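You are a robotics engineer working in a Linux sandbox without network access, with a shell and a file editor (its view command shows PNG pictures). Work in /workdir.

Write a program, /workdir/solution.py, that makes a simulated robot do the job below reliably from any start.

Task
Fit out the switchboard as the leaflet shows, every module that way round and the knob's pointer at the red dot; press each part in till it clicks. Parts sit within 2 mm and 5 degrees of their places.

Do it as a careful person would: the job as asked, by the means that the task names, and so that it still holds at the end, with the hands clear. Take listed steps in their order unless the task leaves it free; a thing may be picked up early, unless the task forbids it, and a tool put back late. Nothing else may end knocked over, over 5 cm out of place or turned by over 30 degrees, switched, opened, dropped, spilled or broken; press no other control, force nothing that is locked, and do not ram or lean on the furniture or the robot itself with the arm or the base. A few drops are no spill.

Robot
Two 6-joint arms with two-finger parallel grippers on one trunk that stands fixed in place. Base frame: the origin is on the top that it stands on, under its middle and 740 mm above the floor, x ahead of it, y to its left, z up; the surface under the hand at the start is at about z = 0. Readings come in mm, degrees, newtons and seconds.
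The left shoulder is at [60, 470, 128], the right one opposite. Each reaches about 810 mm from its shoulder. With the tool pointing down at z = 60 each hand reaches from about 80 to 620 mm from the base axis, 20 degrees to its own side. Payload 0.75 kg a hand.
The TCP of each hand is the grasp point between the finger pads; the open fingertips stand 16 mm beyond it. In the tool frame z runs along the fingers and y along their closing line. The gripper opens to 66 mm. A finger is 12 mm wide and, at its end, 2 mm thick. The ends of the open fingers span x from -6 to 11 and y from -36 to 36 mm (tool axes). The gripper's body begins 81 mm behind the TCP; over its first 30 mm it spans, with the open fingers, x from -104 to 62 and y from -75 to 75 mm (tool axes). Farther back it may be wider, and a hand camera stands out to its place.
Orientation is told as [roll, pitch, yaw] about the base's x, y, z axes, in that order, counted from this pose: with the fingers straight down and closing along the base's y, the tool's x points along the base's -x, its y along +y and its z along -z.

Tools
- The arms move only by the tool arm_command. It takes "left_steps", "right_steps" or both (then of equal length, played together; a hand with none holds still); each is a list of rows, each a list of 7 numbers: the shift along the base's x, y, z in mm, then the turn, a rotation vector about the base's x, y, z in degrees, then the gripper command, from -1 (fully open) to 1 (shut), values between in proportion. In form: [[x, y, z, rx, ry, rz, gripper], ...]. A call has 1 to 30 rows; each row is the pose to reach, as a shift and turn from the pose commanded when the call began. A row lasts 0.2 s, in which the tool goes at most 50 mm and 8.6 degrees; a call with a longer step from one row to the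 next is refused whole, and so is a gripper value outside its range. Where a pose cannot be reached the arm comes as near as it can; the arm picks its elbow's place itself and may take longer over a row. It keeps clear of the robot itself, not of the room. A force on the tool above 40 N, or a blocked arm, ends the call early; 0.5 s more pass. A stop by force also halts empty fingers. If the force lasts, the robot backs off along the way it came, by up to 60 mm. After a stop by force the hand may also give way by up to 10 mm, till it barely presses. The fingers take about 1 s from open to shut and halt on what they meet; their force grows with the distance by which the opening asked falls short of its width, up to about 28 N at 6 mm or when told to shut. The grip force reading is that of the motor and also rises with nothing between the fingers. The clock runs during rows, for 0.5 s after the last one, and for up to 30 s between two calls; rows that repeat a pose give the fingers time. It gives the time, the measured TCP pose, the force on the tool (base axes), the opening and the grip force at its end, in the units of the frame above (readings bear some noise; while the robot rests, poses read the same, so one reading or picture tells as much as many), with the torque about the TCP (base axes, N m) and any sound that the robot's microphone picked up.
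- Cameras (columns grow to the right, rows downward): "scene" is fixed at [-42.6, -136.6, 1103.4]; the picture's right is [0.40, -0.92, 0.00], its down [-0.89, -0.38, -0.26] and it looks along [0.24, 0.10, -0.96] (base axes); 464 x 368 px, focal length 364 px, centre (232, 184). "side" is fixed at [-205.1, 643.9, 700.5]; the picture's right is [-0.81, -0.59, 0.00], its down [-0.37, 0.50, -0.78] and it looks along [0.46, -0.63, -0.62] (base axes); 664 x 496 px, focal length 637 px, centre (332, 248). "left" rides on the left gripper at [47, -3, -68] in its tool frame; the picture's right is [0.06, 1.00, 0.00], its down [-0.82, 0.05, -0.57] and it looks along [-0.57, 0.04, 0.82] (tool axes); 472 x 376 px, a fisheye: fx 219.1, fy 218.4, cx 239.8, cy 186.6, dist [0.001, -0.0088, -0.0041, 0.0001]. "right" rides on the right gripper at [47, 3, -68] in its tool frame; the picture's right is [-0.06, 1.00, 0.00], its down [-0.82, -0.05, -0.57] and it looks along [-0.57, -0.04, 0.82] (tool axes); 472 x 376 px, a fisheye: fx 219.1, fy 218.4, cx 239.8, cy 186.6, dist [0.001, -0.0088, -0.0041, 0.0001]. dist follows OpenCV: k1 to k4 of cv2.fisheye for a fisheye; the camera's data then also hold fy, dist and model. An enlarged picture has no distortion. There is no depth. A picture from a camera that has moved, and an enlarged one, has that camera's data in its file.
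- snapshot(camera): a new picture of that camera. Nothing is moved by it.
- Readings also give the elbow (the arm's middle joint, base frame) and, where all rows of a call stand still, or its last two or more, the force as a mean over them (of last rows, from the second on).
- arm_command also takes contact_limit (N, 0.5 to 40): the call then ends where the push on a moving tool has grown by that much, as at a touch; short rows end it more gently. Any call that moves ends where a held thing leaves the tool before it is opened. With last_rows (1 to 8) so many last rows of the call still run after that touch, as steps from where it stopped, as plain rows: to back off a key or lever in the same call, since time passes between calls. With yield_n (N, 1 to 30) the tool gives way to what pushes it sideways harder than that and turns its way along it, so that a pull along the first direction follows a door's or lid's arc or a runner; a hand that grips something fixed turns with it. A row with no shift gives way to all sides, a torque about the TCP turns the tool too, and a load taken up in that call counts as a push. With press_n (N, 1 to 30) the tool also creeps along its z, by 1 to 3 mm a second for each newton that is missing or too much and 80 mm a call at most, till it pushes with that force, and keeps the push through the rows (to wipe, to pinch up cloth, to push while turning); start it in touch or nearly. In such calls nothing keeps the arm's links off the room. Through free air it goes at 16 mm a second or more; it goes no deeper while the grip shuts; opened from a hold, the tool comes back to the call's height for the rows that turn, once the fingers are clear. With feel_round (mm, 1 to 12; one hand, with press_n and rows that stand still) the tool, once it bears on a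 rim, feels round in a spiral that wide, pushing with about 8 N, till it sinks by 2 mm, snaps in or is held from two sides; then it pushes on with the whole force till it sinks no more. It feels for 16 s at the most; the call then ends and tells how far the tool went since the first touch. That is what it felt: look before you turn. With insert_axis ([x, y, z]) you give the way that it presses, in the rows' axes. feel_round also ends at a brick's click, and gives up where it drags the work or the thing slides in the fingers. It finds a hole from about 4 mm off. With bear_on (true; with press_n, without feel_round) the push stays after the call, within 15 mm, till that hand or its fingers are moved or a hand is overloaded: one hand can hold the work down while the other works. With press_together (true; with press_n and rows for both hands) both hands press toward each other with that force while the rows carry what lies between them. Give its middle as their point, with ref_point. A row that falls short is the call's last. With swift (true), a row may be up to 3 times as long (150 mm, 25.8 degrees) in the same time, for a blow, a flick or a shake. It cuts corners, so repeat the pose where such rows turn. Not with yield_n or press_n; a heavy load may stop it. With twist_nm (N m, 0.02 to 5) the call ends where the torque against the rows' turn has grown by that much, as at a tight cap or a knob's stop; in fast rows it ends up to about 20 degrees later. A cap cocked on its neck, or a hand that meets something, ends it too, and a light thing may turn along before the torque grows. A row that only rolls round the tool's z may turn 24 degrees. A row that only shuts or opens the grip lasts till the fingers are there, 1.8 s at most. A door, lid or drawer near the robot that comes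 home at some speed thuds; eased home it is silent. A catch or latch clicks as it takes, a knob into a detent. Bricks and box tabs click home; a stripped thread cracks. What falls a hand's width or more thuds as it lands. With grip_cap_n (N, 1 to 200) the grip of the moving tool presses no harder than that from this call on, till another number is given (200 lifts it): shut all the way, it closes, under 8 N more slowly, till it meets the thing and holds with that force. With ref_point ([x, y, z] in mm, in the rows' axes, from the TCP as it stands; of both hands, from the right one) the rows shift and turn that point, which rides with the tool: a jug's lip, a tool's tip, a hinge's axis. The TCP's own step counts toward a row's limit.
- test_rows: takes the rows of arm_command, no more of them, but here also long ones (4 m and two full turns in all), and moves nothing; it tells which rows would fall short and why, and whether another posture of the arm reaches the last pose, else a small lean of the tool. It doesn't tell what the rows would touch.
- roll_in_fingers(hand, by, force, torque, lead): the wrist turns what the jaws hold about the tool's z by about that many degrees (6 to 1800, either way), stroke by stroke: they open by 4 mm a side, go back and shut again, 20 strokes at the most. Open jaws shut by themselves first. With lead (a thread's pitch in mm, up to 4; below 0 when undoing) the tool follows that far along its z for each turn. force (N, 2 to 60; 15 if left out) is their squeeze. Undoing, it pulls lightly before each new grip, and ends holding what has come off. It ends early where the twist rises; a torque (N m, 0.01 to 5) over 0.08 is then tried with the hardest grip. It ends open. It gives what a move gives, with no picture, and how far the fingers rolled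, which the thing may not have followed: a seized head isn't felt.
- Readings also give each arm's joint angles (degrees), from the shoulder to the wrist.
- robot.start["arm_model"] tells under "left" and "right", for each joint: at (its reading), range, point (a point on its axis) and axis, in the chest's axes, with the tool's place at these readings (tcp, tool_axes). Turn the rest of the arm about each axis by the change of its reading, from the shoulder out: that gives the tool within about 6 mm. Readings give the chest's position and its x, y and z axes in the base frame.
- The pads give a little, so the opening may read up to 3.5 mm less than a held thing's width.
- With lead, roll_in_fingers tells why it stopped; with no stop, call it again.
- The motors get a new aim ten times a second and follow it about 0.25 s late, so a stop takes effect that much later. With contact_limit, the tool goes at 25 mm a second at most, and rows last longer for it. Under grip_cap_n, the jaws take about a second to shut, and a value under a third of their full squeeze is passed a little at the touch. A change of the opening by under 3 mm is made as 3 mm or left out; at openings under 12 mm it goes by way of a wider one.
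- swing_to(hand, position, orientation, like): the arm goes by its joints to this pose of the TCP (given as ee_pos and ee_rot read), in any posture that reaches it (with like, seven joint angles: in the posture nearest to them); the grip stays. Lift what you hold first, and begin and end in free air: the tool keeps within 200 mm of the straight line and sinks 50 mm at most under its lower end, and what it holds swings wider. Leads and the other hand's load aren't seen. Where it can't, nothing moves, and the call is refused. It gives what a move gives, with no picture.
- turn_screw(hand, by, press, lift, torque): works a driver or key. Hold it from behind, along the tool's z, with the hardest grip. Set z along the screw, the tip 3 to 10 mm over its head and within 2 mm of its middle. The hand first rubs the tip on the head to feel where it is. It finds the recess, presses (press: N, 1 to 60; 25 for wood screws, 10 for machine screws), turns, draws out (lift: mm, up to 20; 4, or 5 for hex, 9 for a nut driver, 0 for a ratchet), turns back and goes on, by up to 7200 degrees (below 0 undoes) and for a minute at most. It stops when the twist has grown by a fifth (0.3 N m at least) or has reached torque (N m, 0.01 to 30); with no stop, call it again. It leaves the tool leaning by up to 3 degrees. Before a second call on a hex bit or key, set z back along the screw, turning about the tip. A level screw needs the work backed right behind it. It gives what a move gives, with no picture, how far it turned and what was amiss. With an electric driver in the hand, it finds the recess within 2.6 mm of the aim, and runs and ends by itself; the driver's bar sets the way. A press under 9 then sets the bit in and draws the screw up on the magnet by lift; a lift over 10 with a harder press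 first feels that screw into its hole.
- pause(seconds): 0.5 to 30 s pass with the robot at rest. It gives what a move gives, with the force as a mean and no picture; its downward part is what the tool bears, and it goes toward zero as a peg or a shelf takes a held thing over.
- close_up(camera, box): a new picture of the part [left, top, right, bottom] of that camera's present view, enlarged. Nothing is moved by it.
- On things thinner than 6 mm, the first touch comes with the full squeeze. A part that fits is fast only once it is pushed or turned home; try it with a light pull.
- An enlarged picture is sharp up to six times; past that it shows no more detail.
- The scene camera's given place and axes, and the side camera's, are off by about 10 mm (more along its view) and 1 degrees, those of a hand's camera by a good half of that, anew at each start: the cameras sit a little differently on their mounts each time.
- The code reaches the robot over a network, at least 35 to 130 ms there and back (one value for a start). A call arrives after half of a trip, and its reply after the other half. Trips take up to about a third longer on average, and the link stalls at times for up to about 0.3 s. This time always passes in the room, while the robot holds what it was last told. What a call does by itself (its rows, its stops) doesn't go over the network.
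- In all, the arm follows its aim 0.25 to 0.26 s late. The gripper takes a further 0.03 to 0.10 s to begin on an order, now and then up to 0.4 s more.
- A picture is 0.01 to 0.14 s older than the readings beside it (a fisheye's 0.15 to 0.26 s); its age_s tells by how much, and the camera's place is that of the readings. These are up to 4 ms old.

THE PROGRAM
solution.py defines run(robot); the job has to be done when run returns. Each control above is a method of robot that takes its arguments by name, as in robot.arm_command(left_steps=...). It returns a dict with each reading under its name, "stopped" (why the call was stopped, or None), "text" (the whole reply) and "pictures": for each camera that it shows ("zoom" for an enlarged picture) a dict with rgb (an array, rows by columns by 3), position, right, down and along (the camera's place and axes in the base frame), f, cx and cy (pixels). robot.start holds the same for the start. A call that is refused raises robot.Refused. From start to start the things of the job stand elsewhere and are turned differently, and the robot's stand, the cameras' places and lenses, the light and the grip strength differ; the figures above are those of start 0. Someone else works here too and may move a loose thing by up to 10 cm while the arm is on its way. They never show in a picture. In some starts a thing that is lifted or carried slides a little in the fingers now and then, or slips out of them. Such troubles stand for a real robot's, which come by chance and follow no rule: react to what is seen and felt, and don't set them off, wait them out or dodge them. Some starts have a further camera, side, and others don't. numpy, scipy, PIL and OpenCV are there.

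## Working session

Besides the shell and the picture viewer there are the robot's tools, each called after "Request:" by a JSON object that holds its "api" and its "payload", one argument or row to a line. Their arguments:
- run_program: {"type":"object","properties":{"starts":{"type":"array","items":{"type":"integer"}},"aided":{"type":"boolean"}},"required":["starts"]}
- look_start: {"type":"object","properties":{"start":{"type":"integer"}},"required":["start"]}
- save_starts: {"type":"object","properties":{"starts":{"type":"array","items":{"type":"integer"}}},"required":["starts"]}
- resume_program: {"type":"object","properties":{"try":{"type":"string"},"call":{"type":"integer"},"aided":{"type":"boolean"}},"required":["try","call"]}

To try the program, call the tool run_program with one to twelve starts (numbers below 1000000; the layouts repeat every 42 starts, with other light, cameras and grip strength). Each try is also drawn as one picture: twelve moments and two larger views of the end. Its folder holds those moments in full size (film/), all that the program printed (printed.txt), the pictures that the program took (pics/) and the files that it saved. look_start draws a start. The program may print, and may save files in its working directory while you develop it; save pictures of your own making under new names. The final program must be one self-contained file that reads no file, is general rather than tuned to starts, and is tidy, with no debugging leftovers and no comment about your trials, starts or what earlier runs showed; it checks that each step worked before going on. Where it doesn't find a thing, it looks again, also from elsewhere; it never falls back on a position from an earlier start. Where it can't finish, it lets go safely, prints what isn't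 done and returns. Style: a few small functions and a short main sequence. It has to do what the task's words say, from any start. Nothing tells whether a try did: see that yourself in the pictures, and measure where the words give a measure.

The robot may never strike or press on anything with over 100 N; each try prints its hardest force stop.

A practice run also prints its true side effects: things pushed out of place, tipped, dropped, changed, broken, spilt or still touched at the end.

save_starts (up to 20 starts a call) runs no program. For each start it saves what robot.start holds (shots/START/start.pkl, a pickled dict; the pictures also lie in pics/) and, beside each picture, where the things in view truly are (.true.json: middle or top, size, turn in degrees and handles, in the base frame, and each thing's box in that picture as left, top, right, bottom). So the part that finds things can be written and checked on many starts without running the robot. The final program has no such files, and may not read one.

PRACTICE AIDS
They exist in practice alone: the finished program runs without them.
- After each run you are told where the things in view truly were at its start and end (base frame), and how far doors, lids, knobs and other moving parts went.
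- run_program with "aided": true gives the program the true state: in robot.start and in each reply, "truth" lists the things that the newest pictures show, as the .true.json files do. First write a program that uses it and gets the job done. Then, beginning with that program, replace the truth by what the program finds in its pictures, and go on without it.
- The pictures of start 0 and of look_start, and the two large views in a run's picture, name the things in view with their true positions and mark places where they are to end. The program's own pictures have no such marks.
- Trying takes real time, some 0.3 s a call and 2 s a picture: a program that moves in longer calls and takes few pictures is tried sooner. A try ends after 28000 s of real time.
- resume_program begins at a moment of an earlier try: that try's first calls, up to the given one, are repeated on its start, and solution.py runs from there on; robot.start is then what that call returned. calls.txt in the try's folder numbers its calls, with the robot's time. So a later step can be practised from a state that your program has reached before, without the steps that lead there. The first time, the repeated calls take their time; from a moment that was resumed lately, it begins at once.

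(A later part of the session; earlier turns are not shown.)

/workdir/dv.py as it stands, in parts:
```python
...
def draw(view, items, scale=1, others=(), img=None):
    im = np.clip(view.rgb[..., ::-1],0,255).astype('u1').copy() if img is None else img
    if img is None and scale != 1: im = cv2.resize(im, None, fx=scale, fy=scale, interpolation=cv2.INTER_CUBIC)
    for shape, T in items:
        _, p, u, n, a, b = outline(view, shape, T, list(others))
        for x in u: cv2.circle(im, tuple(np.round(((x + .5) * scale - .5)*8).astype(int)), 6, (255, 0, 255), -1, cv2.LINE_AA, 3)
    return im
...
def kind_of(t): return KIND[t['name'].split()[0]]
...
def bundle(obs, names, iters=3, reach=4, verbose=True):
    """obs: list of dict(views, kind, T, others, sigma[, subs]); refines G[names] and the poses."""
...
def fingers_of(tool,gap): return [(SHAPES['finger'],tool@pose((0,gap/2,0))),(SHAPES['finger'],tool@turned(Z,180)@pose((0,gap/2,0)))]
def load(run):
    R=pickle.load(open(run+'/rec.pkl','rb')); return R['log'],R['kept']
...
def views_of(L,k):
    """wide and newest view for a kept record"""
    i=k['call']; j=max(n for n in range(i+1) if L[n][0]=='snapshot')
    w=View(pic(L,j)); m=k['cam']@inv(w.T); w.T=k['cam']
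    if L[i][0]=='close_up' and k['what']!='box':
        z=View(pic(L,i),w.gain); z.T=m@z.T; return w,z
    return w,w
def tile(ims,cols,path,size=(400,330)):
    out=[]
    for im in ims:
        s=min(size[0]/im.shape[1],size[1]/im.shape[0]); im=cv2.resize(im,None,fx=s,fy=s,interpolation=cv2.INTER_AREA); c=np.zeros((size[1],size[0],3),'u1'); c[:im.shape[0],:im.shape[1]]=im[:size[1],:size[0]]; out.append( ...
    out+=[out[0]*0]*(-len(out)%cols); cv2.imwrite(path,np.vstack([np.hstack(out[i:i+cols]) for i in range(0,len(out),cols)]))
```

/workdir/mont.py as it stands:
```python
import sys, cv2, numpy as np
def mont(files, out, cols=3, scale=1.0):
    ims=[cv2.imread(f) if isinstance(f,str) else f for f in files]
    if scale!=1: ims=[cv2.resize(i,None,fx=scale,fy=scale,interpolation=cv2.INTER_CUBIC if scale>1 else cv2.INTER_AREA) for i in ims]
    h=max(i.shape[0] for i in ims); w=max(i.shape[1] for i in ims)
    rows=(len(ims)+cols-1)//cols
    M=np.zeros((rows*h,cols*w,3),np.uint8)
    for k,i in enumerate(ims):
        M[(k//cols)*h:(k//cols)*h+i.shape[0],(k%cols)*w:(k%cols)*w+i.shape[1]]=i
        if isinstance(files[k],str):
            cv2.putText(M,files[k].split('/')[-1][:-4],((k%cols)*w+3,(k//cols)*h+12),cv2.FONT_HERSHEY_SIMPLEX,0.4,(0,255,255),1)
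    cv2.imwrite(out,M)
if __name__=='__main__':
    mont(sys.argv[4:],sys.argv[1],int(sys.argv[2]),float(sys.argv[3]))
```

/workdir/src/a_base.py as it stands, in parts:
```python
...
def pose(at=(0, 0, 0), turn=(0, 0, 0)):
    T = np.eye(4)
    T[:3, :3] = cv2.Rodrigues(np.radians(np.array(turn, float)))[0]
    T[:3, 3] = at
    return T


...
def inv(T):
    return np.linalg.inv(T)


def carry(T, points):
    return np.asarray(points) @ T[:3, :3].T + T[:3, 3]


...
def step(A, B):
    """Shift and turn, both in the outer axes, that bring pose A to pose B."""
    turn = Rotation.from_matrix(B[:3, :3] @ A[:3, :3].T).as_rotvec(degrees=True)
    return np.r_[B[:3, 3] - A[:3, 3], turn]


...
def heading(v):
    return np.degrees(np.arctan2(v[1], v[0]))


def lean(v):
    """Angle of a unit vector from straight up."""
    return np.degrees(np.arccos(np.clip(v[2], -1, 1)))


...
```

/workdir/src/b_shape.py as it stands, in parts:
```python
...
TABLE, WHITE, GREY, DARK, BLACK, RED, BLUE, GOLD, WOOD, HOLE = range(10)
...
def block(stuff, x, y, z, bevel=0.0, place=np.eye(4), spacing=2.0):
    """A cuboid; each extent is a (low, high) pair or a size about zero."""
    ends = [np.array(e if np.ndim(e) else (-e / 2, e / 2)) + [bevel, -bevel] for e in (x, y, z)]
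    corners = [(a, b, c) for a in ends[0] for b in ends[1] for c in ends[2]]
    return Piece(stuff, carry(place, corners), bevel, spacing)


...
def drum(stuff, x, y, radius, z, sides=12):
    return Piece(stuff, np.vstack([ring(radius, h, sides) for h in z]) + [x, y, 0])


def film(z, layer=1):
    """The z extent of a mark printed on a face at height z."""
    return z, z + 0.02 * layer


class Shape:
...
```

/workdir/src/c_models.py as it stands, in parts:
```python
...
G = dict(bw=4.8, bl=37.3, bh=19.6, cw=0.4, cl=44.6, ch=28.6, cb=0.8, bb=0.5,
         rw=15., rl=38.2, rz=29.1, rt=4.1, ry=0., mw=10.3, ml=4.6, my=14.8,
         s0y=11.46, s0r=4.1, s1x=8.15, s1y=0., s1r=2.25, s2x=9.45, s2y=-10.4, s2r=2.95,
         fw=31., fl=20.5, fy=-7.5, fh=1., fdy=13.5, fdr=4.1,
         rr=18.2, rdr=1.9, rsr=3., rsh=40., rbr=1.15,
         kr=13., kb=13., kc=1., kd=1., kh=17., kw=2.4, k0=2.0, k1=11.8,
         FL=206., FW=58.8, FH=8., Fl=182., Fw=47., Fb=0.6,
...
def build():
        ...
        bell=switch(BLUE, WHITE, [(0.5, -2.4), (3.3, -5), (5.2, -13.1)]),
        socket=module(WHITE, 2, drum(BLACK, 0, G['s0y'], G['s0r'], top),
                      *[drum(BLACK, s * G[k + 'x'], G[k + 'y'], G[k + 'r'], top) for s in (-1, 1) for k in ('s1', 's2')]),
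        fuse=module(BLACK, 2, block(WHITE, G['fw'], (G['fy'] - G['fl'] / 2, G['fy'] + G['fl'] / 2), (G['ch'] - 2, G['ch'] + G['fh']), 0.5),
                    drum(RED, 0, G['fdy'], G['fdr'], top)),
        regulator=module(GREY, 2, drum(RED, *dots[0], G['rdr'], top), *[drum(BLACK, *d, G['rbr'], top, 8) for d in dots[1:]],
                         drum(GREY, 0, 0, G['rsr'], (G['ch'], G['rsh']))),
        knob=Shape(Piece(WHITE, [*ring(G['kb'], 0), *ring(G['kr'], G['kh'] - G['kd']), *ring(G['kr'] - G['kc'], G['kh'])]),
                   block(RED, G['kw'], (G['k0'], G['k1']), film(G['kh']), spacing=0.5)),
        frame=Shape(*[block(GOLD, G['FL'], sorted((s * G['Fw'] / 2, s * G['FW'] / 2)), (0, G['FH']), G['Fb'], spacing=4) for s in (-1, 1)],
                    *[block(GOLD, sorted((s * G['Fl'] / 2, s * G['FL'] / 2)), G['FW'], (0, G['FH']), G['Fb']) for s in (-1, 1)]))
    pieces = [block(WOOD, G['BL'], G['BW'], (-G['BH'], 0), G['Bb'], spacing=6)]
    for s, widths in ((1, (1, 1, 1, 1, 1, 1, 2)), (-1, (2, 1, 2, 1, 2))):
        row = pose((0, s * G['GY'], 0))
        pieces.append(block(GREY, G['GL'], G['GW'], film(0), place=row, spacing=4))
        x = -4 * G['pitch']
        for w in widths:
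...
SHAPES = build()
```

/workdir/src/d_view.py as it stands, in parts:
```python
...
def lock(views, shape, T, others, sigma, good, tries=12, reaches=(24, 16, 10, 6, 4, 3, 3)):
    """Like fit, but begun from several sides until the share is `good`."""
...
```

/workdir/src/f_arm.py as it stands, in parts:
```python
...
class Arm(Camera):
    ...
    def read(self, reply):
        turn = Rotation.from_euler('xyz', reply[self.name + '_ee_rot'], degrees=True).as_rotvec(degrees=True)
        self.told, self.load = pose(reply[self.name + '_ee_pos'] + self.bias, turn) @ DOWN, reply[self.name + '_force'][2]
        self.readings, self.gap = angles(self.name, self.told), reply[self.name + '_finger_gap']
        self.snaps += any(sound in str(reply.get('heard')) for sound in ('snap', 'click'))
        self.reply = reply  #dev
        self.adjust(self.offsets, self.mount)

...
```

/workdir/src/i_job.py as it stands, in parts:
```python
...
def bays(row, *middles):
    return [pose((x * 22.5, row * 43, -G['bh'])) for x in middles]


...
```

View /workdir/v/a7.png

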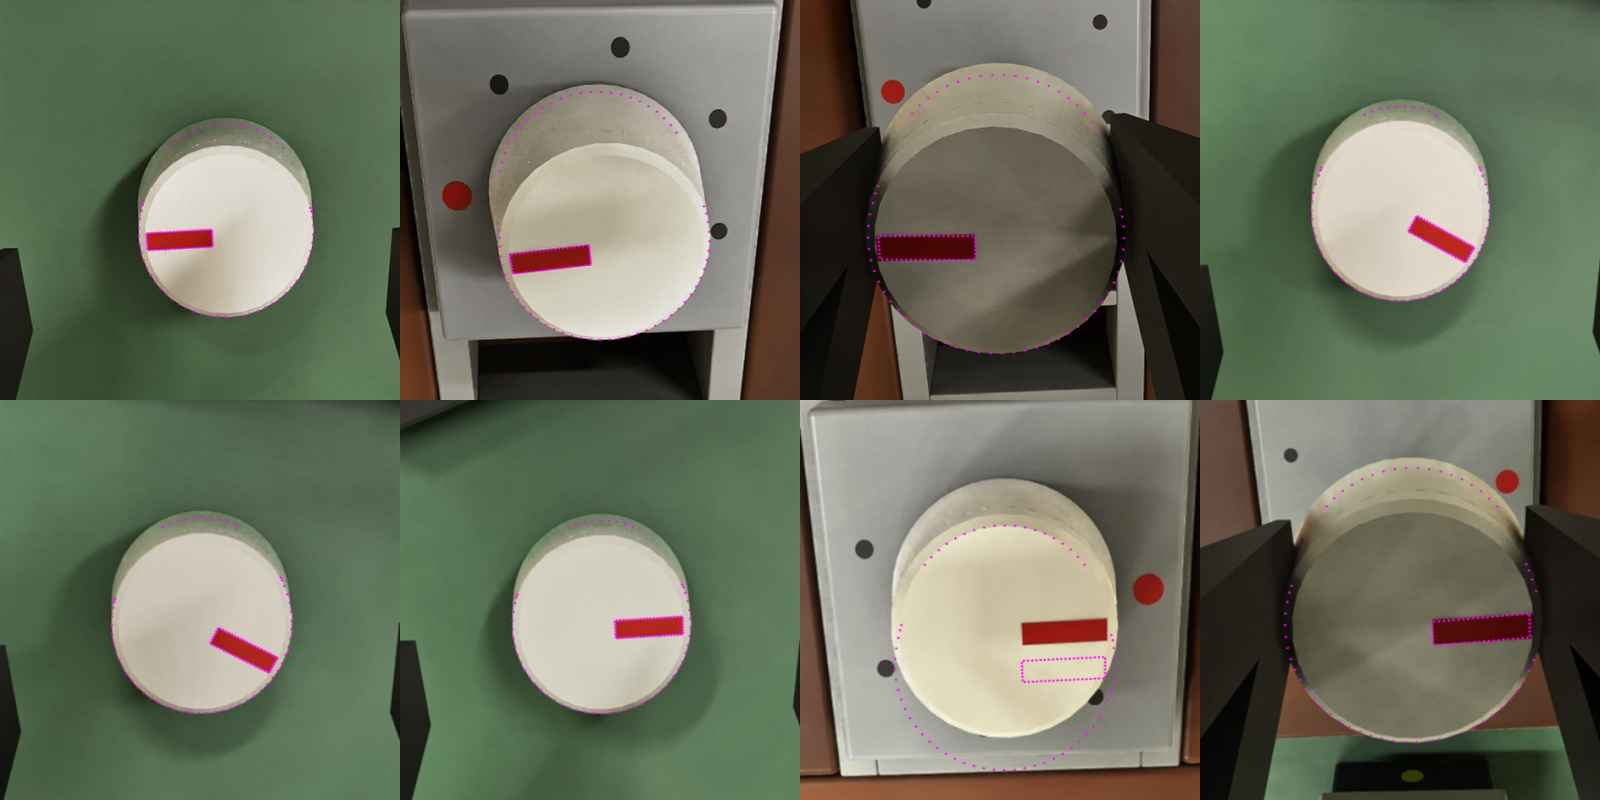

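```bash
cd /workdir; cat > a12.py <<'EOF'
from dv import *
obs=pickle.load(open('knob.pkl','rb'))
G.update(kr=12.85,kb=14.1,kc=0.9,kd=1.1,k0=2.0,k1=11.62,kw=2.55); SHAPES.update(build())
for o in obs:
    o['T0'][:2,3]=o['T'][:2,3]; o['sigma']=(5,5,.4,.15,.15,5)
    o['T'],sh=lock(o['views'],SHAPES['knob'],o['T0'],o['others'],(4,4,1,.3,.3,5),0.9,18,(34,24,14,8,5,3)); print(round(sh,2),end=' ')
bundle(obs,'kr kb k0 k1 kw'.split(),4,6); bundle(obs,'kr kb kd kh k0 k1 kw'.split(),3,3)
for o in obs: print(o['run'],o['k']['call'],step(o['T0'],o['T']))
tile([draw(o['views'][0],[(SHAPES['knob'],o['T'])],others=o['others']) for o in obs[:4]+obs[6:]][:9],3,'v/a7.png',(500,500))
pickle.dump(obs,open('knob2.pkl','wb'))
EOF
python3 a12.py
```

```text
0.9 0.99 0.76 0.99 0.97 0.96 1.0 0.79 0.73 0.82 0.73 res 0.233 kr=12.86 kb=14.05 k0=2.00 k1=11.63 kw=2.56
res 0.209 kr=12.87 kb=14.03 k0=2.01 k1=11.64 kw=2.57
res 0.198 kr=12.87 kb=14.03 k0=2.01 k1=11.65 kw=2.57
res 0.202 kr=12.87 kb=14.03 k0=2.01 k1=11.65 kw=2.57
sd kr=0.02 kb=0.03 k0=0.02 k1=0.03 kw=0.01
res 0.216 kr=12.87 kb=14.05 kd=1.10 kh=16.94 k0=2.00 k1=11.64 kw=2.56
res 0.192 kr=12.87 kb=14.07 kd=1.10 kh=16.89 k0=2.00 k1=11.63 kw=2.55
res 0.197 kr=12.87 kb=14.08 kd=1.10 kh=16.87 k0=2.00 k1=11.63 kw=2.55
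sd kr=0.03 kb=0.04 kd=0.08 kh=0.13 k0=0.02 k1=0.03 kw=0.02
014_start8 106 [ 0.12  0.1  -0.82 -0.03 -0.02 -1.21]
014_start8 400 [ 0.04 -0.2   0.18  0.04 -0.    1.05]
014_start8 114 [-0.02 -0.25  0.58 -0.01 -0.01 -0.03]
014_start2 86 [-0.02  0.16 -0.52 -0.01 -0.    0.48]
014_start2 102 [-0.01  0.25 -0.56 -0.01 -0.    0.43]
014_start2 118 [-0.05  0.   -0.56 -0.01  0.    0.09]
014_start2 153 [0.09 4.59 0.71 0.01 0.01 0.66]
014_start2 126 [-0.08  0.07  0.45 -0.03  0.05  2.71]
014_start2 129 [-0.07  0.31  0.92 -0.02  0.05  2.84]
014_start3 138 [ 0.02 -0.01  0.09 -0.    0.    2.61]
014_start3 146 [0.46 0.96 0.39 0.02 0.03 4.32]
```

View /workdir/v/a7.png

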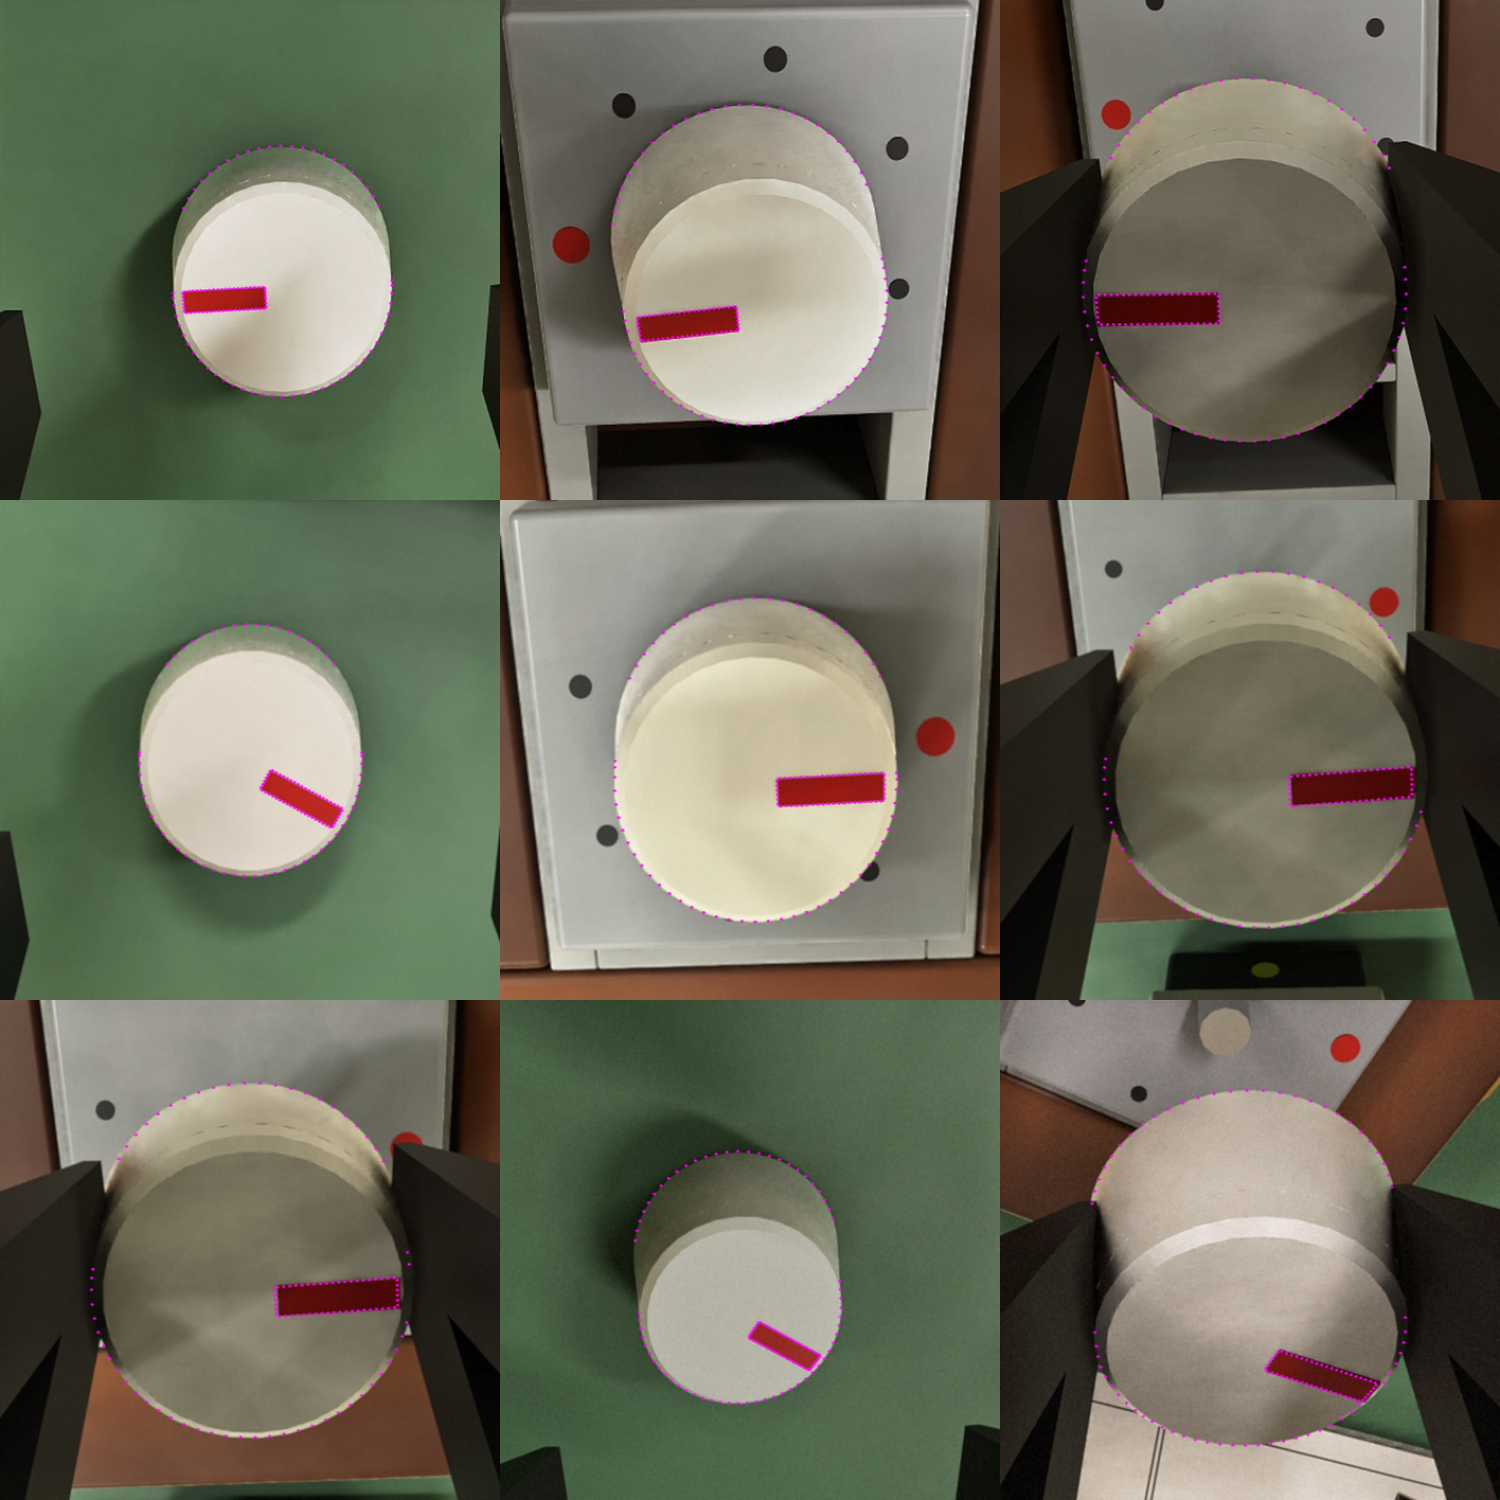

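```bash
cd /workdir; python3 - <<'EOF'
s=open('src/c_models.py').read()
s=s.replace("kr=13., kb=13., kc=1., kd=1., kh=17., kw=2.4, k0=2.0, k1=11.8,","kr=12.87, kb=14.03, kc=0.9, kd=1.1, kh=17., kw=2.5, k0=2.0, k1=11.7, kt=0.3,")
s=s.replace("block(RED, G['kw'], (G['k0'], G['k1']), film(G['kh']), spacing=0.5)","block(RED, G['kw'], (G['k0'], G['k1']), (G['kh'] - 1, G['kh'] + G['kt']), spacing=0.7)")
open('src/c_models.py','w').write(s)
EOF
cat > a13.py <<'EOF'
from dv import *
obs=pickle.load(open('knob2.pkl','rb'))
for o in obs:
    if o['k']['what']=='hold': o['sigma']=(5,5,.5,1,1,5)
bundle(obs,'kr kb k0 k1 kw kt'.split(),4,4)
for run in ('014_start8','014_start2','014_start3'):
    L,K=load('runs/'+run); hs=[i for i,k in enumerate(K) if k.get('kind')=='knob' and k['what']=='hold']
    for i in hs[:9]+hs[9::9]:
        k=K[i]; box=K[i+1]
        if box['what']!='box': continue
        t={kind_of(x):x for x in L[k['call']][2]['truth']}
        if 'regulator' not in t or 'knob' not in t: continue
        w,z=views_of(L,k); R=box['T']@bays(1,3)[0]; oth=fingers_of(k['tool'],k['gap'])+[(SHAPES['box'],box['T']),(SHAPES['regulator'],R)]
        rel=np.array(t['knob']['centre'],float)-t['regulator']['centre']
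        T0=pose(carry(R,20*Z)+rel-[0,0,8.5],heading(k['T'][:3,0])*Z)
        T,sh=lock([z],SHAPES['knob'],T0,oth,(3,3,3,5,5,5),0.75,5,(14,8,5,3,3))
        print(run,k['call'],round(sh,2),'rel err',(carry(T,8.5*Z)-carry(R,20*Z)-rel),'tilt',round(lean(T[:3,2]),1),t['knob']['tilt'],'yaw',round(heading(T[:3,0])-heading(R[:3,0]),1),t['knob']['yaw']-t['regulator']['yaw'],'old',(carry(k['T'],8.5*Z)-carry(R,20*Z)-rel))
EOF
python3 a13.py
```

```text
res 0.27 kr=12.84 kb=14.05 k0=2.02 k1=11.61 kw=2.24 kt=0.33
res 0.19 kr=12.83 kb=14.07 k0=2.03 k1=11.60 kw=2.19 kt=0.30
res 0.181 kr=12.82 kb=14.08 k0=2.03 k1=11.59 kw=2.18 kt=0.26
res 0.176 kr=12.82 kb=14.08 k0=2.04 k1=11.59 kw=2.19 kt=0.23
sd kr=0.02 kb=0.03 k0=0.02 k1=0.03 kw=0.03 kt=0.09
014_start8 114 0.79 rel err [-0.12  1.2  -0.56] tilt 0.2 1 yaw -1.8 -2.0 old [-0.47  0.13  0.03]
014_start8 117 0.75 rel err [ 0.21  0.89 -0.26] tilt 5.6 6 yaw 0.6 1.0 old [-0.11 -0.81  2.01]
014_start8 120 0.74 rel err [-0.27  0.72 -0.57] tilt 2.5 6 yaw -0.2 1.0 old [-0.17 -1.3   2.72]
014_start8 123 0.69 rel err [-0.41  0.28 -0.27] tilt 2.1 6 yaw -0.2 2.0 old [-0.28 -2.07  4.44]
014_start8 126 0.75 rel err [-0.43  0.28 -0.51] tilt 2.2 6 yaw 0.5 3.0 old [-0.15 -2.2   4.88]
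014_start8 129 0.74 rel err [-0.28  0.32 -0.24] tilt 3.1 7 yaw 1.4 3.0 old [ 0.14 -2.03  4.95]
014_start8 132 0.7 rel err [-0.77  0.55  0.07] tilt 2.8 8 yaw 0.3 3.0 old [-0.28 -1.67  4.74]
014_start8 135 0.76 rel err [-0.54  0.27 -0.05] tilt 3.5 8 yaw 1.8 4.0 old [-0.07 -2.18  5.55]
014_start8 138 0.72 rel err [-0.1   0.62 -0.24] tilt 3.3 8 yaw 1.1 3.0 old [ 0.35 -1.89  5.21]
014_start8 141 0.73 rel err [-0.75  0.01 -0.11] tilt 2.8 7 yaw 0.9 3.0 old [-0.31 -2.42  5.09]
014_start8 176 0.79 rel err [-0.01  1.15 -1.16] tilt 2.7 4 yaw -2.0 -2.0 old [-0.76 -1.43  3.63]
014_start8 204 0.68 rel err [-0.15 -0.02 -0.12] tilt 2.3 7 yaw 1.0 4.0 old [ 0.35 -2.39  4.99]
014_start8 238 0.74 rel err [-0.07  0.06 -0.52] tilt 1.9 6 yaw -0.5 2.0 old [ 0.07 -2.16  3.16]
014_start8 266 0.75 rel err [ 0.01  1.11 -0.1 ] tilt 3.5 8 yaw 0.6 3.0 old [ 0.53 -1.59  5.43]
014_start8 331 0.6 rel err [-0.69  0.04  1.14] tilt 2.2 9 yaw 0.7 5.0 old [-0.11 -2.35  5.28]
014_start8 365 0.78 rel err [-0.81  1.22 -1.44] tilt 2.5 7 yaw 0.2 4.0 old [-0.54 -0.11 -0.94]
014_start2 126 0.87 rel err [0.03 0.46 0.25] tilt 1.0 1 yaw 0.3 0.0 old [ 0.07  0.12 -1.55]
014_start2 129 0.89 rel err [-0.34 -0.18  0.17] tilt 1.2 1 yaw 0.4 1.0 old [-0.29  0.69  0.31]
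014_start2 132 0.9 rel err [-0.31  0.86  0.15] tilt 3.3 4 yaw 1.2 1.0 old [-0.36  1.79  0.38]
014_start2 135 0.89 rel err [-0.71  0.54 -0.48] tilt 3.7 4 yaw 1.4 1.0 old [-0.79  1.46 -0.29]
014_start2 138 0.89 rel err [ 0.1   0.26 -1.13] tilt 3.4 4 yaw 0.9 1.0 old [ 0.02  1.18 -0.93]
014_start3 146 0.63 rel err [ 0.21  1.18 -0.59] tilt 1.7 1 yaw 0.7 3.0 old [-1.02  0.26 -0.07]
014_start3 149 0.75 rel err [ 0.39  0.76 -0.55] tilt 1.1 3 yaw 3.2 5.0 old [-0.78 -0.01 -0.34]
014_start3 152 0.68 rel err [ 0.04  0.59 -0.59] tilt 2.3 3 yaw 3.2 6.0 old [-1.05 -0.06 -0.57]
014_start3 155 0.71 rel err [0.8  1.06 0.02] tilt 2.4 4 yaw 3.6 6.0 old [-0.43  0.23  0.3 ]
014_start3 159 0.71 rel err [ 0.85  1.09 -0.97] tilt 1.9 3 yaw 3.8 6.0 old [-0.42  0.   -0.39]
014_start3 162 0.7 rel err [ 0.76  1.19 -1.18] tilt 1.0 3 yaw 3.3 6.0 old [-0.43  0.07 -0.64]
014_start3 165 0.73 rel err [ 0.47  0.73 -0.15] tilt 0.8 3 yaw 3.5 6.0 old [-0.72 -0.19  0.2 ]
014_start3 168 0.74 rel err [ 0.23  0.72 -0.24] tilt 1.1 3 yaw 3.9 7.0 old [-0.83 -0.18 -0.11]
014_start3 172 0.79 rel err [ 0.71  0.46 -0.91] tilt 6.9 6 yaw 1.2 4.0 old [ 3.3   2.16 -3.96]
014_start3 175 0.6 rel err [ 0.35  1.73 -0.18] tilt 1.3 0 yaw 2.2 4.0 old [ 2.61  3.02 -2.17]
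```

```bash
cd /workdir; python3 - <<'EOF'
s=open('src/c_models.py').read()
s=s.replace("kr=12.87, kb=14.03, kc=0.9, kd=1.1, kh=17., kw=2.5, k0=2.0, k1=11.7, kt=0.3,","kr=12.82, kb=14.08, kc=0.9, kd=1.1, kh=17., kw=2.2, k0=2.03, k1=11.6, kt=0.25,")
open('src/c_models.py','w').write(s)
EOF
cat > a14.py <<'EOF'
from dv import *
import dv
A=SHAPES['knob']
def withtop(r): return Shape(*A.pieces,drum(GREY,0,0,r,film(17),32))
data=[]
for run in ('014_start8','014_start2','014_start3'):
    L,K=load('runs/'+run); hs=[i for i,k in enumerate(K) if k.get('kind')=='knob' and k['what']=='hold']
    t={kind_of(x):x for x in L[-1][2].get('truth',[])}
    print([(x['centre'],x['yaw'],x['tilt']) for c in range(len(L)) if L[c][2].get('truth') for x in L[c][2]['truth'] if kind_of(x) in('knob','regulator')][-2:])
    hold=None
    for i in hs[:7]:
        k=K[i]; box=K[i+1]
        if box['what']!='box': continue
        t={kind_of(x):x for x in L[k['call']][2]['truth']}
        w,z=views_of(L,k); R=box['T']@bays(1,3)[0]; oth=fingers_of(k['tool'],k['gap'])+[(SHAPES['box'],box['T']),(SHAPES['regulator'],R)]
        rel=np.array(t['knob']['centre'],float)-t['regulator']['centre']
        T0=pose(carry(R,20*Z)+rel-[0,0,8.5],heading(k['T'][:3,0])*Z) if hold is None else k['tool']@hold
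        s=f"{run} {k['call']} true tilt {t['knob']['tilt']} yaw {t['knob']['yaw']-t['regulator']['yaw']} | "
        for shape,sg in ((A,(3,3,3,.5,.5,5)),(A,(3,3,3,5,5,5)),(withtop(11.9),(3,3,3,5,5,5))):
            T,sh=lock([z],shape,T0,oth,sg,0.75,5,(14,8,5,3,3))
            if hold is None: hold=inv(k['tool'])@T
            s+=f"{sh:.2f} {(carry(T,8.5*Z)-carry(R,20*Z)-rel).round(1)} {lean(T[:3,2]):.1f} {heading(T[:3,0])-heading(R[:3,0]):.1f} | "
        print(s)
EOF
python3 a14.py
```

```text
[([261.0, -65.0, 40.0], -90.0, 0), ([261.0, -65.0, 58.0], -85.0, 0)]
014_start8 114 true tilt 1 yaw -2.0 | 0.79 [-0.1  1.2 -0.5] 0.1 -1.6 | 0.79 [-0.1  1.2 -0.6] 0.2 -1.8 | 0.71 [-0.2  0.9  0.5] 1.1 -1.6 | 
014_start8 117 true tilt 6 yaw 1.0 | 0.79 [ 0.2  0.9 -0.2] 5.9 0.8 | 0.79 [ 0.2  0.9 -0.2] 5.8 0.8 | 0.73 [0.2 0.6 0.2] 6.2 1.6 | 
014_start8 120 true tilt 6 yaw 1.0 | 0.76 [ 0.2  0.6 -0.3] 6.1 1.6 | 0.76 [ 0.2  0.6 -0.3] 6.0 1.6 | 0.76 [ 0.2  0.5 -0. ] 6.3 2.5 | 
014_start8 123 true tilt 6 yaw 2.0 | 0.79 [ 0.   0.4 -0.6] 6.2 2.0 | 0.80 [ 0.   0.4 -0.6] 6.2 2.0 | 0.71 [0.1 0.  0.3] 6.3 2.1 | 
014_start8 126 true tilt 6 yaw 3.0 | 0.79 [ 0.   0.3 -0.7] 6.4 2.7 | 0.78 [ 0.   0.3 -0.7] 6.4 2.6 | 0.71 [0.1 0.  0.2] 6.3 2.9 | 
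014_start8 129 true tilt 7 yaw 3.0 | 0.81 [ 0.2  0.4 -0.6] 7.4 3.5 | 0.81 [ 0.1  0.4 -0.7] 7.5 3.5 | 0.73 [0.2 0.1 0.3] 7.3 3.6 | 
014_start8 132 true tilt 8 yaw 3.0 | 0.76 [-0.3  0.8 -0.7] 7.9 3.0 | 0.76 [-0.3  0.8 -0.8] 8.0 2.9 | 0.71 [-0.2  0.5  0.2] 7.7 3.1 | 
[([365.0, -54.0, 40.0], -91.0, 0), ([365.0, -54.0, 58.0], -90.0, 0)]
014_start2 126 true tilt 1 yaw 0.0 | 0.84 [0.  0.4 0.1] 0.2 1.2 | 0.87 [0.  0.5 0.3] 1.1 0.2 | 0.67 [0.  0.7 1.3] 1.6 0.7 | 
014_start2 129 true tilt 1 yaw 1.0 | 0.89 [-0.3 -0.2  0.1] 0.7 1.2 | 0.89 [-0.3 -0.2  0.2] 1.2 0.6 | 0.69 [-0.3  0.1  1.2] 1.7 1.0 | 
014_start2 132 true tilt 4 yaw 1.0 | 0.90 [-0.3  0.8  0.1] 2.9 1.8 | 0.90 [-0.3  0.9  0.1] 3.3 1.3 | 0.72 [-0.3  1.2  1.3] 4.1 1.6 | 
014_start2 135 true tilt 4 yaw 1.0 | 0.90 [-0.7  0.5 -0.6] 3.3 2.1 | 0.89 [-0.7  0.5 -0.5] 3.6 1.6 | 0.74 [-0.7  0.9  0.6] 4.6 1.9 | 
014_start2 138 true tilt 4 yaw 1.0 | 0.89 [ 0.1  0.2 -1.2] 3.0 1.7 | 0.89 [ 0.1  0.2 -1.1] 3.3 1.2 | 0.72 [ 0.1  0.6 -0.1] 4.3 1.5 | 
[([443.0, -36.0, 40.0], -5.0, 0), ([402.0, -67.0, 49.0], -103.0, 180)]
014_start3 146 true tilt 1 yaw 3.0 | 0.72 [ 0.2  1.1 -0.6] 0.1 2.4 | 0.62 [ 0.2  1.2 -0.6] 1.8 0.6 | 0.74 [ 0.1  1.  -0.3] 1.6 1.5 | 
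014_start3 149 true tilt 3 yaw 5.0 | 0.85 [ 0.3  0.6 -0.4] 2.3 5.3 | 0.86 [ 0.4  0.7 -0.5] 1.7 5.2 | 0.75 [ 0.3  0.6 -0.4] 3.6 4.4 | 
014_start3 152 true tilt 3 yaw 6.0 | 0.81 [-0.   0.4 -0.4] 2.9 5.7 | 0.81 [-0.   0.4 -0.4] 2.7 5.6 | 0.76 [-0.1  0.4 -0.3] 4.4 4.9 | 
014_start3 155 true tilt 4 yaw 6.0 | 0.84 [0.7 0.9 0.2] 3.2 5.9 | 0.85 [0.8 0.9 0.1] 2.1 5.7 | 0.75 [0.6 0.9 0.2] 4.6 5.0 | 
014_start3 159 true tilt 3 yaw 6.0 | 0.80 [ 0.8  0.9 -0.8] 2.3 6.2 | 0.83 [ 0.8  1.  -0.8] 2.0 6.0 | 0.77 [ 0.7  0.9 -0.7] 3.7 5.3 | 
014_start3 162 true tilt 3 yaw 6.0 | 0.79 [ 0.7  1.  -1. ] 2.6 5.9 | 0.82 [ 0.7  1.  -1.1] 2.1 5.9 | 0.76 [ 0.6  1.  -0.9] 3.7 5.0 | 
014_start3 165 true tilt 3 yaw 6.0 | 0.85 [0.4 0.5 0. ] 2.9 6.2 | 0.86 [ 0.4  0.6 -0. ] 2.0 5.8 | 0.75 [0.3 0.5 0.1] 3.8 5.3 | 
```

```bash
cd /workdir; grep -n -A32 "^ 138   hold" runs/014_start2/notes.txt | cut -c1-170; echo; grep -B6 -A16 "^ 38[0-9]   in" runs/014_start8/notes.txt | cut -c1-170 | tail -28;  echo; grep -E "  in |press|seated" runs/014_start3/notes.txt | cut -c1-150 | sed -n 1,60p
```

```text
103: 138   hold 0.70 [-0.11  0.03 -0.33  0.09  0.03  0.02]
104- 138   box 0.95 [ 0.11  0.1   1.08 -0.19 -0.25 -0.01]
105- 138   off [-0.07  0.14 15.62 -0.19  0.02 -0.26] 0.21
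106- 139   in [-1.04  1.01  3.92  0.17  0.04  0.29] [1.3, 2.3, 3.3] 0
107- 140   in [-0.64  0.34  0.73  0.16  0.12  0.04] [6.4, 9.6, 13.0] 0
108- 146   press 4 [-1.06 -1.07  1.95] [2.4, 4.3, 4.4] 0
109- 147   press 8 [-0.6  -0.72 -0.61] [6.7, 8.6, 9.6] 0
110- 148   press 12 [-0.4  -0.33 -0.62] [-7.7, -13.5, 13.8] 0
111- 149   press 16 [-0.72 -0.72 -1.35] [-3.1, -7.2, 21.0] 1
112- 152   box 0.98 [-0.1   0.31  0.98 -0.09 -0.17  0.05]
113- 153   seated 0.81 [-0.08  0.68 -1.41  1.94  1.98  0.31]
114- 153 FITTED knob 1 221.90
115- 153 MISS frame no way to bring it
116- 157 box [322.22  17.43  39.96] -90.36 0.99
117- 159   frame 578 [438.87 354.27  10.12] 0.98
118- 159 MISS frame no way to bring it
119- 161 box [322.23  17.43  39.94] -90.36 0.99
120- 163   frame 543 [438.87 354.27  10.11] 0.98
121- 163 MISS frame no way to bring it
122- 165 box [322.23  17.43  39.93] -90.36 0.99
123- 167   frame 540 [438.87 354.28  10.09] 0.98
124- 167 MISS frame no way to bring it
125- 169 box [322.23  17.43  39.92] -90.36 0.99
126- 171   frame 572 [438.87 354.27  10.12] 0.98
127- 171 MISS frame no way to bring it
128- 173 box [322.23  17.43  39.95] -90.36 0.99
129- 175   frame 596 [438.88 354.28  10.09] 0.98
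130- 175 MISS frame no way to bring it
131- 177 box [322.23  17.43  39.91] -90.36 0.99
132- 179   frame 570 [438.88 354.28  10.08] 0.98
133- 179 MISS frame no way to bring it
134- 181 box [322.22  17.43  39.95] -90.36 0.99
135- 183   frame 576 [438.87 354.28  10.11] 0.98

 384   hold 0.64 [-0.23  0.11  0.15 -0.07 -0.12 -0.08]
 384   box 0.92 [ 0.04  0.4   0.75 -0.14 -0.08  0.01]
 384   off [ 0.05 -0.3  23.23  0.15  0.15  0.03] 0.32
 387   hold 0.63 [-0.01  0.06  0.16 -0.16  0.02 -0.1 ]
 387   box 0.92 [ 0.11 -0.18  0.72 -0.11 -0.07  0.04]
 387   off [ 0.65  0.3  18.5  -0.19  0.19  0.22] 0.77
 388   in [ 0.36  0.18  3.64  0.14  0.09 -0.01] [0.5, -0.6, 4.1] 0
 389   in [ 0.46  0.15  1.32  0.24  0.09 -0.04] [1.3, -2.5, 9.1] 0
 395   press 4 [-0.23 -0.74  3.44] [0.2, -0.8, 1.8] 0
 396   press 8 [-0.6  -0.53  1.04] [2.3, 1.4, 18.4] 1
 399   box 0.96 [-0.14  0.05  0.9  -0.08 -0.14 -0.08]
 400   seated 0.66 [-0.67  0.34 -2.37  2.33 -2.31  3.66]
 400 FITTED knob 1 392.90
 400   route frame left cost 1.20 0.00 lean 0.00 direct
 403   inspect frame 0.89 [ 2.    2.07 -1.61  3.37  2.09  0.38]
 403   route frame left cost 0.60 0.00 lean 0.00 direct
 406   down [-0.3  -0.21  0.   -0.05  0.05  0.17]
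 407   gap 57.80 58.80
 411   hold 0.89 [-1.69  0.34  3.72  0.03  1.65 -0.  ]
 411   box 0.98 [ 0.21 -0.46  0.49  0.12 -0.07  0.11]
 411   off [ 1.42  1.68 41.6   0.37  1.24  0.22] 2.56
 413   hold 0.97 [ 0.05  0.41  1.32  0.28 -0.74  0.19]
 413   box 0.98 [ 0.11 -0.15  0.5   0.1  -0.06 -0.01]
 413   off [ 0.25 -0.25 24.65 -0.36 -0.17 -0.54] 1.31

 105   in [ 1.16  0.69 17.35  0.27 -0.11 -0.12] [0.1, 0.1, 7.7] 0
 121   in [-0.3  -0.12 15.68  0.12  0.02 -0.38] [-1.2, -1.8, 2.1] 0
 122   in [ 0.06 -0.33  1.76 -0.26  0.1   0.07] [2.6, 4.0, 3.7] 0
 128   press 4 [-0.58 -0.18  4.6 ] [-0.6, 0.5, 3.6] 0
 129   press 8 [-0.66  0.92  2.45] [7.2, 11.1, 7.5] 0
 130   press 12 [-0.66  0.81  2.45] [3.6, 5.7, 9.3] 0
 131   press 16 [-0.97  0.5   1.43] [-5.0, -3.7, 21.0] 1
 135   seated 0.87 [-0.66  0.42  0.81  0.21  1.06  0.05]
 156   in [ 0.55  0.48 10.81  0.55 -0.31 -0.15] [-0.3, 1.2, 9.3] 1
 169   in [ 2.59  1.01  9.96  0.41 -0.85  0.08] [5.8, 6.4, 12.4] 1
 188   in [ 0.34  1.19  7.53  0.42 -0.4  -0.25] [8.8, 11.0, 0.5] 1
 189   in [ 0.43  1.51  7.59  0.56 -0.45  0.28] [-2.3, -0.8, 12.8] 1
 195   press 4 [-0.85  1.43  8.57] [-7.1, -10.0, -1.2] 0
 196   press 8 [-1.53 -0.16 -3.34] [0.7, 1.7, 4.2] 0
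 197   press 12 [-3.03  0.14 -4.44] [3.3, 3.5, 1.1] 0
 198   press 16 [-4.02 -1.14 -7.21] [1.3, 3.0, 1.3] 0
 199   press 20 [-3.4  -0.36 -6.79] [-3.2, -4.2, 0.5] 0
 200   press 24 [-4.41 -0.25 -8.31] [-5.7, -8.3, -0.1] 0
 201   press 28 [ -4.7   -2.04 -13.9 ] [-4.1, -6.1, 0.8] 0
 202   press 32 [ -4.81  -2.05 -14.22] [2.1, 1.5, 8.3] 0
 203   press 36 [ -4.72  -2.04 -14.13] [-2.9, -1.7, 9.4] 0
 204   press 40 [ -4.71  -2.04 -14.31] [-1.3, -0.1, 13.0] 0
 205   press 44 [ -4.7   -2.05 -14.31] [3.4, 4.0, 17.7] 0
 206   press 48 [ -4.71  -2.04 -14.31] [1.5, 0.0, 20.0] 0
 207   press 52 [ -4.72  -2.04 -14.33] [3.9, 5.2, 26.9] 0
 208   press 56 [ -4.71  -2.03 -14.3 ] [0.9, 0.4, 24.1] 0
 209   press 60 [ -4.61  -2.12 -14.29] [-2.1, -4.4, 26.0] 0
 215   press 4 [-0.68 -0.93  6.19] [-7.7, -10.5, -1.0] 0
 216   press 8 [-1.87 -1.98 -7.28] [0.4, 2.0, 13.1] 0
 217   press 12 [-1.85 -2.09 -7.25] [2.9, 4.7, 3.1] 0
 218   press 16 [-1.85 -2.07 -7.23] [1.1, 3.6, 6.5] 0
 219   press 20 [-1.85 -2.09 -7.25] [3.6, 3.2, 8.6] 0
 220   press 24 [-2.04 -2.21 -7.36] [0.7, -0.6, 7.6] 0
 221   press 28 [-2.33 -2.39 -7.62] [-0.8, -1.0, 10.1] 0
 222   press 32 [-2.23 -2.28 -7.71] [-4.5, -7.1, 11.2] 0
 223   press 36 [-2.24 -2.28 -7.73] [1.2, 0.4, 17.5] 0
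 224   press 40 [-2.62 -2.69 -7.91] [0.7, -1.9, 18.8] 0
 225   press 44 [-2.64 -2.66 -7.82] [-5.5, -10.3, 16.9] 0
 226   press 48 [-2.65 -2.66 -8.03] [4.8, 6.1, 30.1] 0
 227   press 52 [ -5.36  -3.94 -14.34] [4.2, 6.3, 33.9] 0
 228   press 56 [ -5.35  -3.93 -14.32] [-7.8, -12.0, 25.7] 0
 229   press 60 [ -5.36  -3.93 -14.33] [-1.8, -3.7, 33.5] 0
 235   press 4 [-1.4  -0.62  3.71] [1.3, 1.6, 4.0] 0
 236   press 8 [-1.88 -2.06 -1.91] [4.6, 4.1, 3.1] 0
 237   press 12 [-3.97 -2.66 -4.78] [-1.9, 0.3, 1.7] 0
 238   press 16 [ -4.35  -1.35 -14.1 ] [-7.7, -9.2, 9.7] 0
 239   press 20 [ -4.17  -1.64 -14.01] [-6.4, -6.6, 1.8] 0
 240   press 24 [ -3.95  -2.05 -14.3 ] [4.2, 6.4, 12.1] 0
 241   press 28 [ -3.96  -2.04 -14.1 ] [-3.7, -3.1, 7.8] 0
 242   press 32 [ -4.06  -2.03 -14.29] [1.3, 3.3, 14.1] 0
 243   press 36 [ -4.15  -2.46 -14.29] [7.2, 9.2, 16.7] 0
 244   press 40 [ -4.06  -2.44 -14.3 ] [1.6, 1.9, 20.5] 0
 245   press 44 [ -4.05  -2.44 -14.29] [-4.0, -6.2, 19.5] 0
 246   press 48 [ -4.05  -2.44 -14.29] [-0.3, -0.7, 23.9] 0
 247   press 52 [ -4.06  -2.44 -14.3 ] [3.4, 4.3, 30.8] 0
 248   press 56 [ -4.05  -2.44 -14.29] [1.2, -0.3, 31.1] 0
 249   press 60 [ -3.95  -2.53 -14.28] [4.1, 5.0, 36.1] 0
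 253   seated 0.44 [-0.83  0.52 -4.26 -0.11 -0.92  0.12]
 253 MISS knob it is not seated
```

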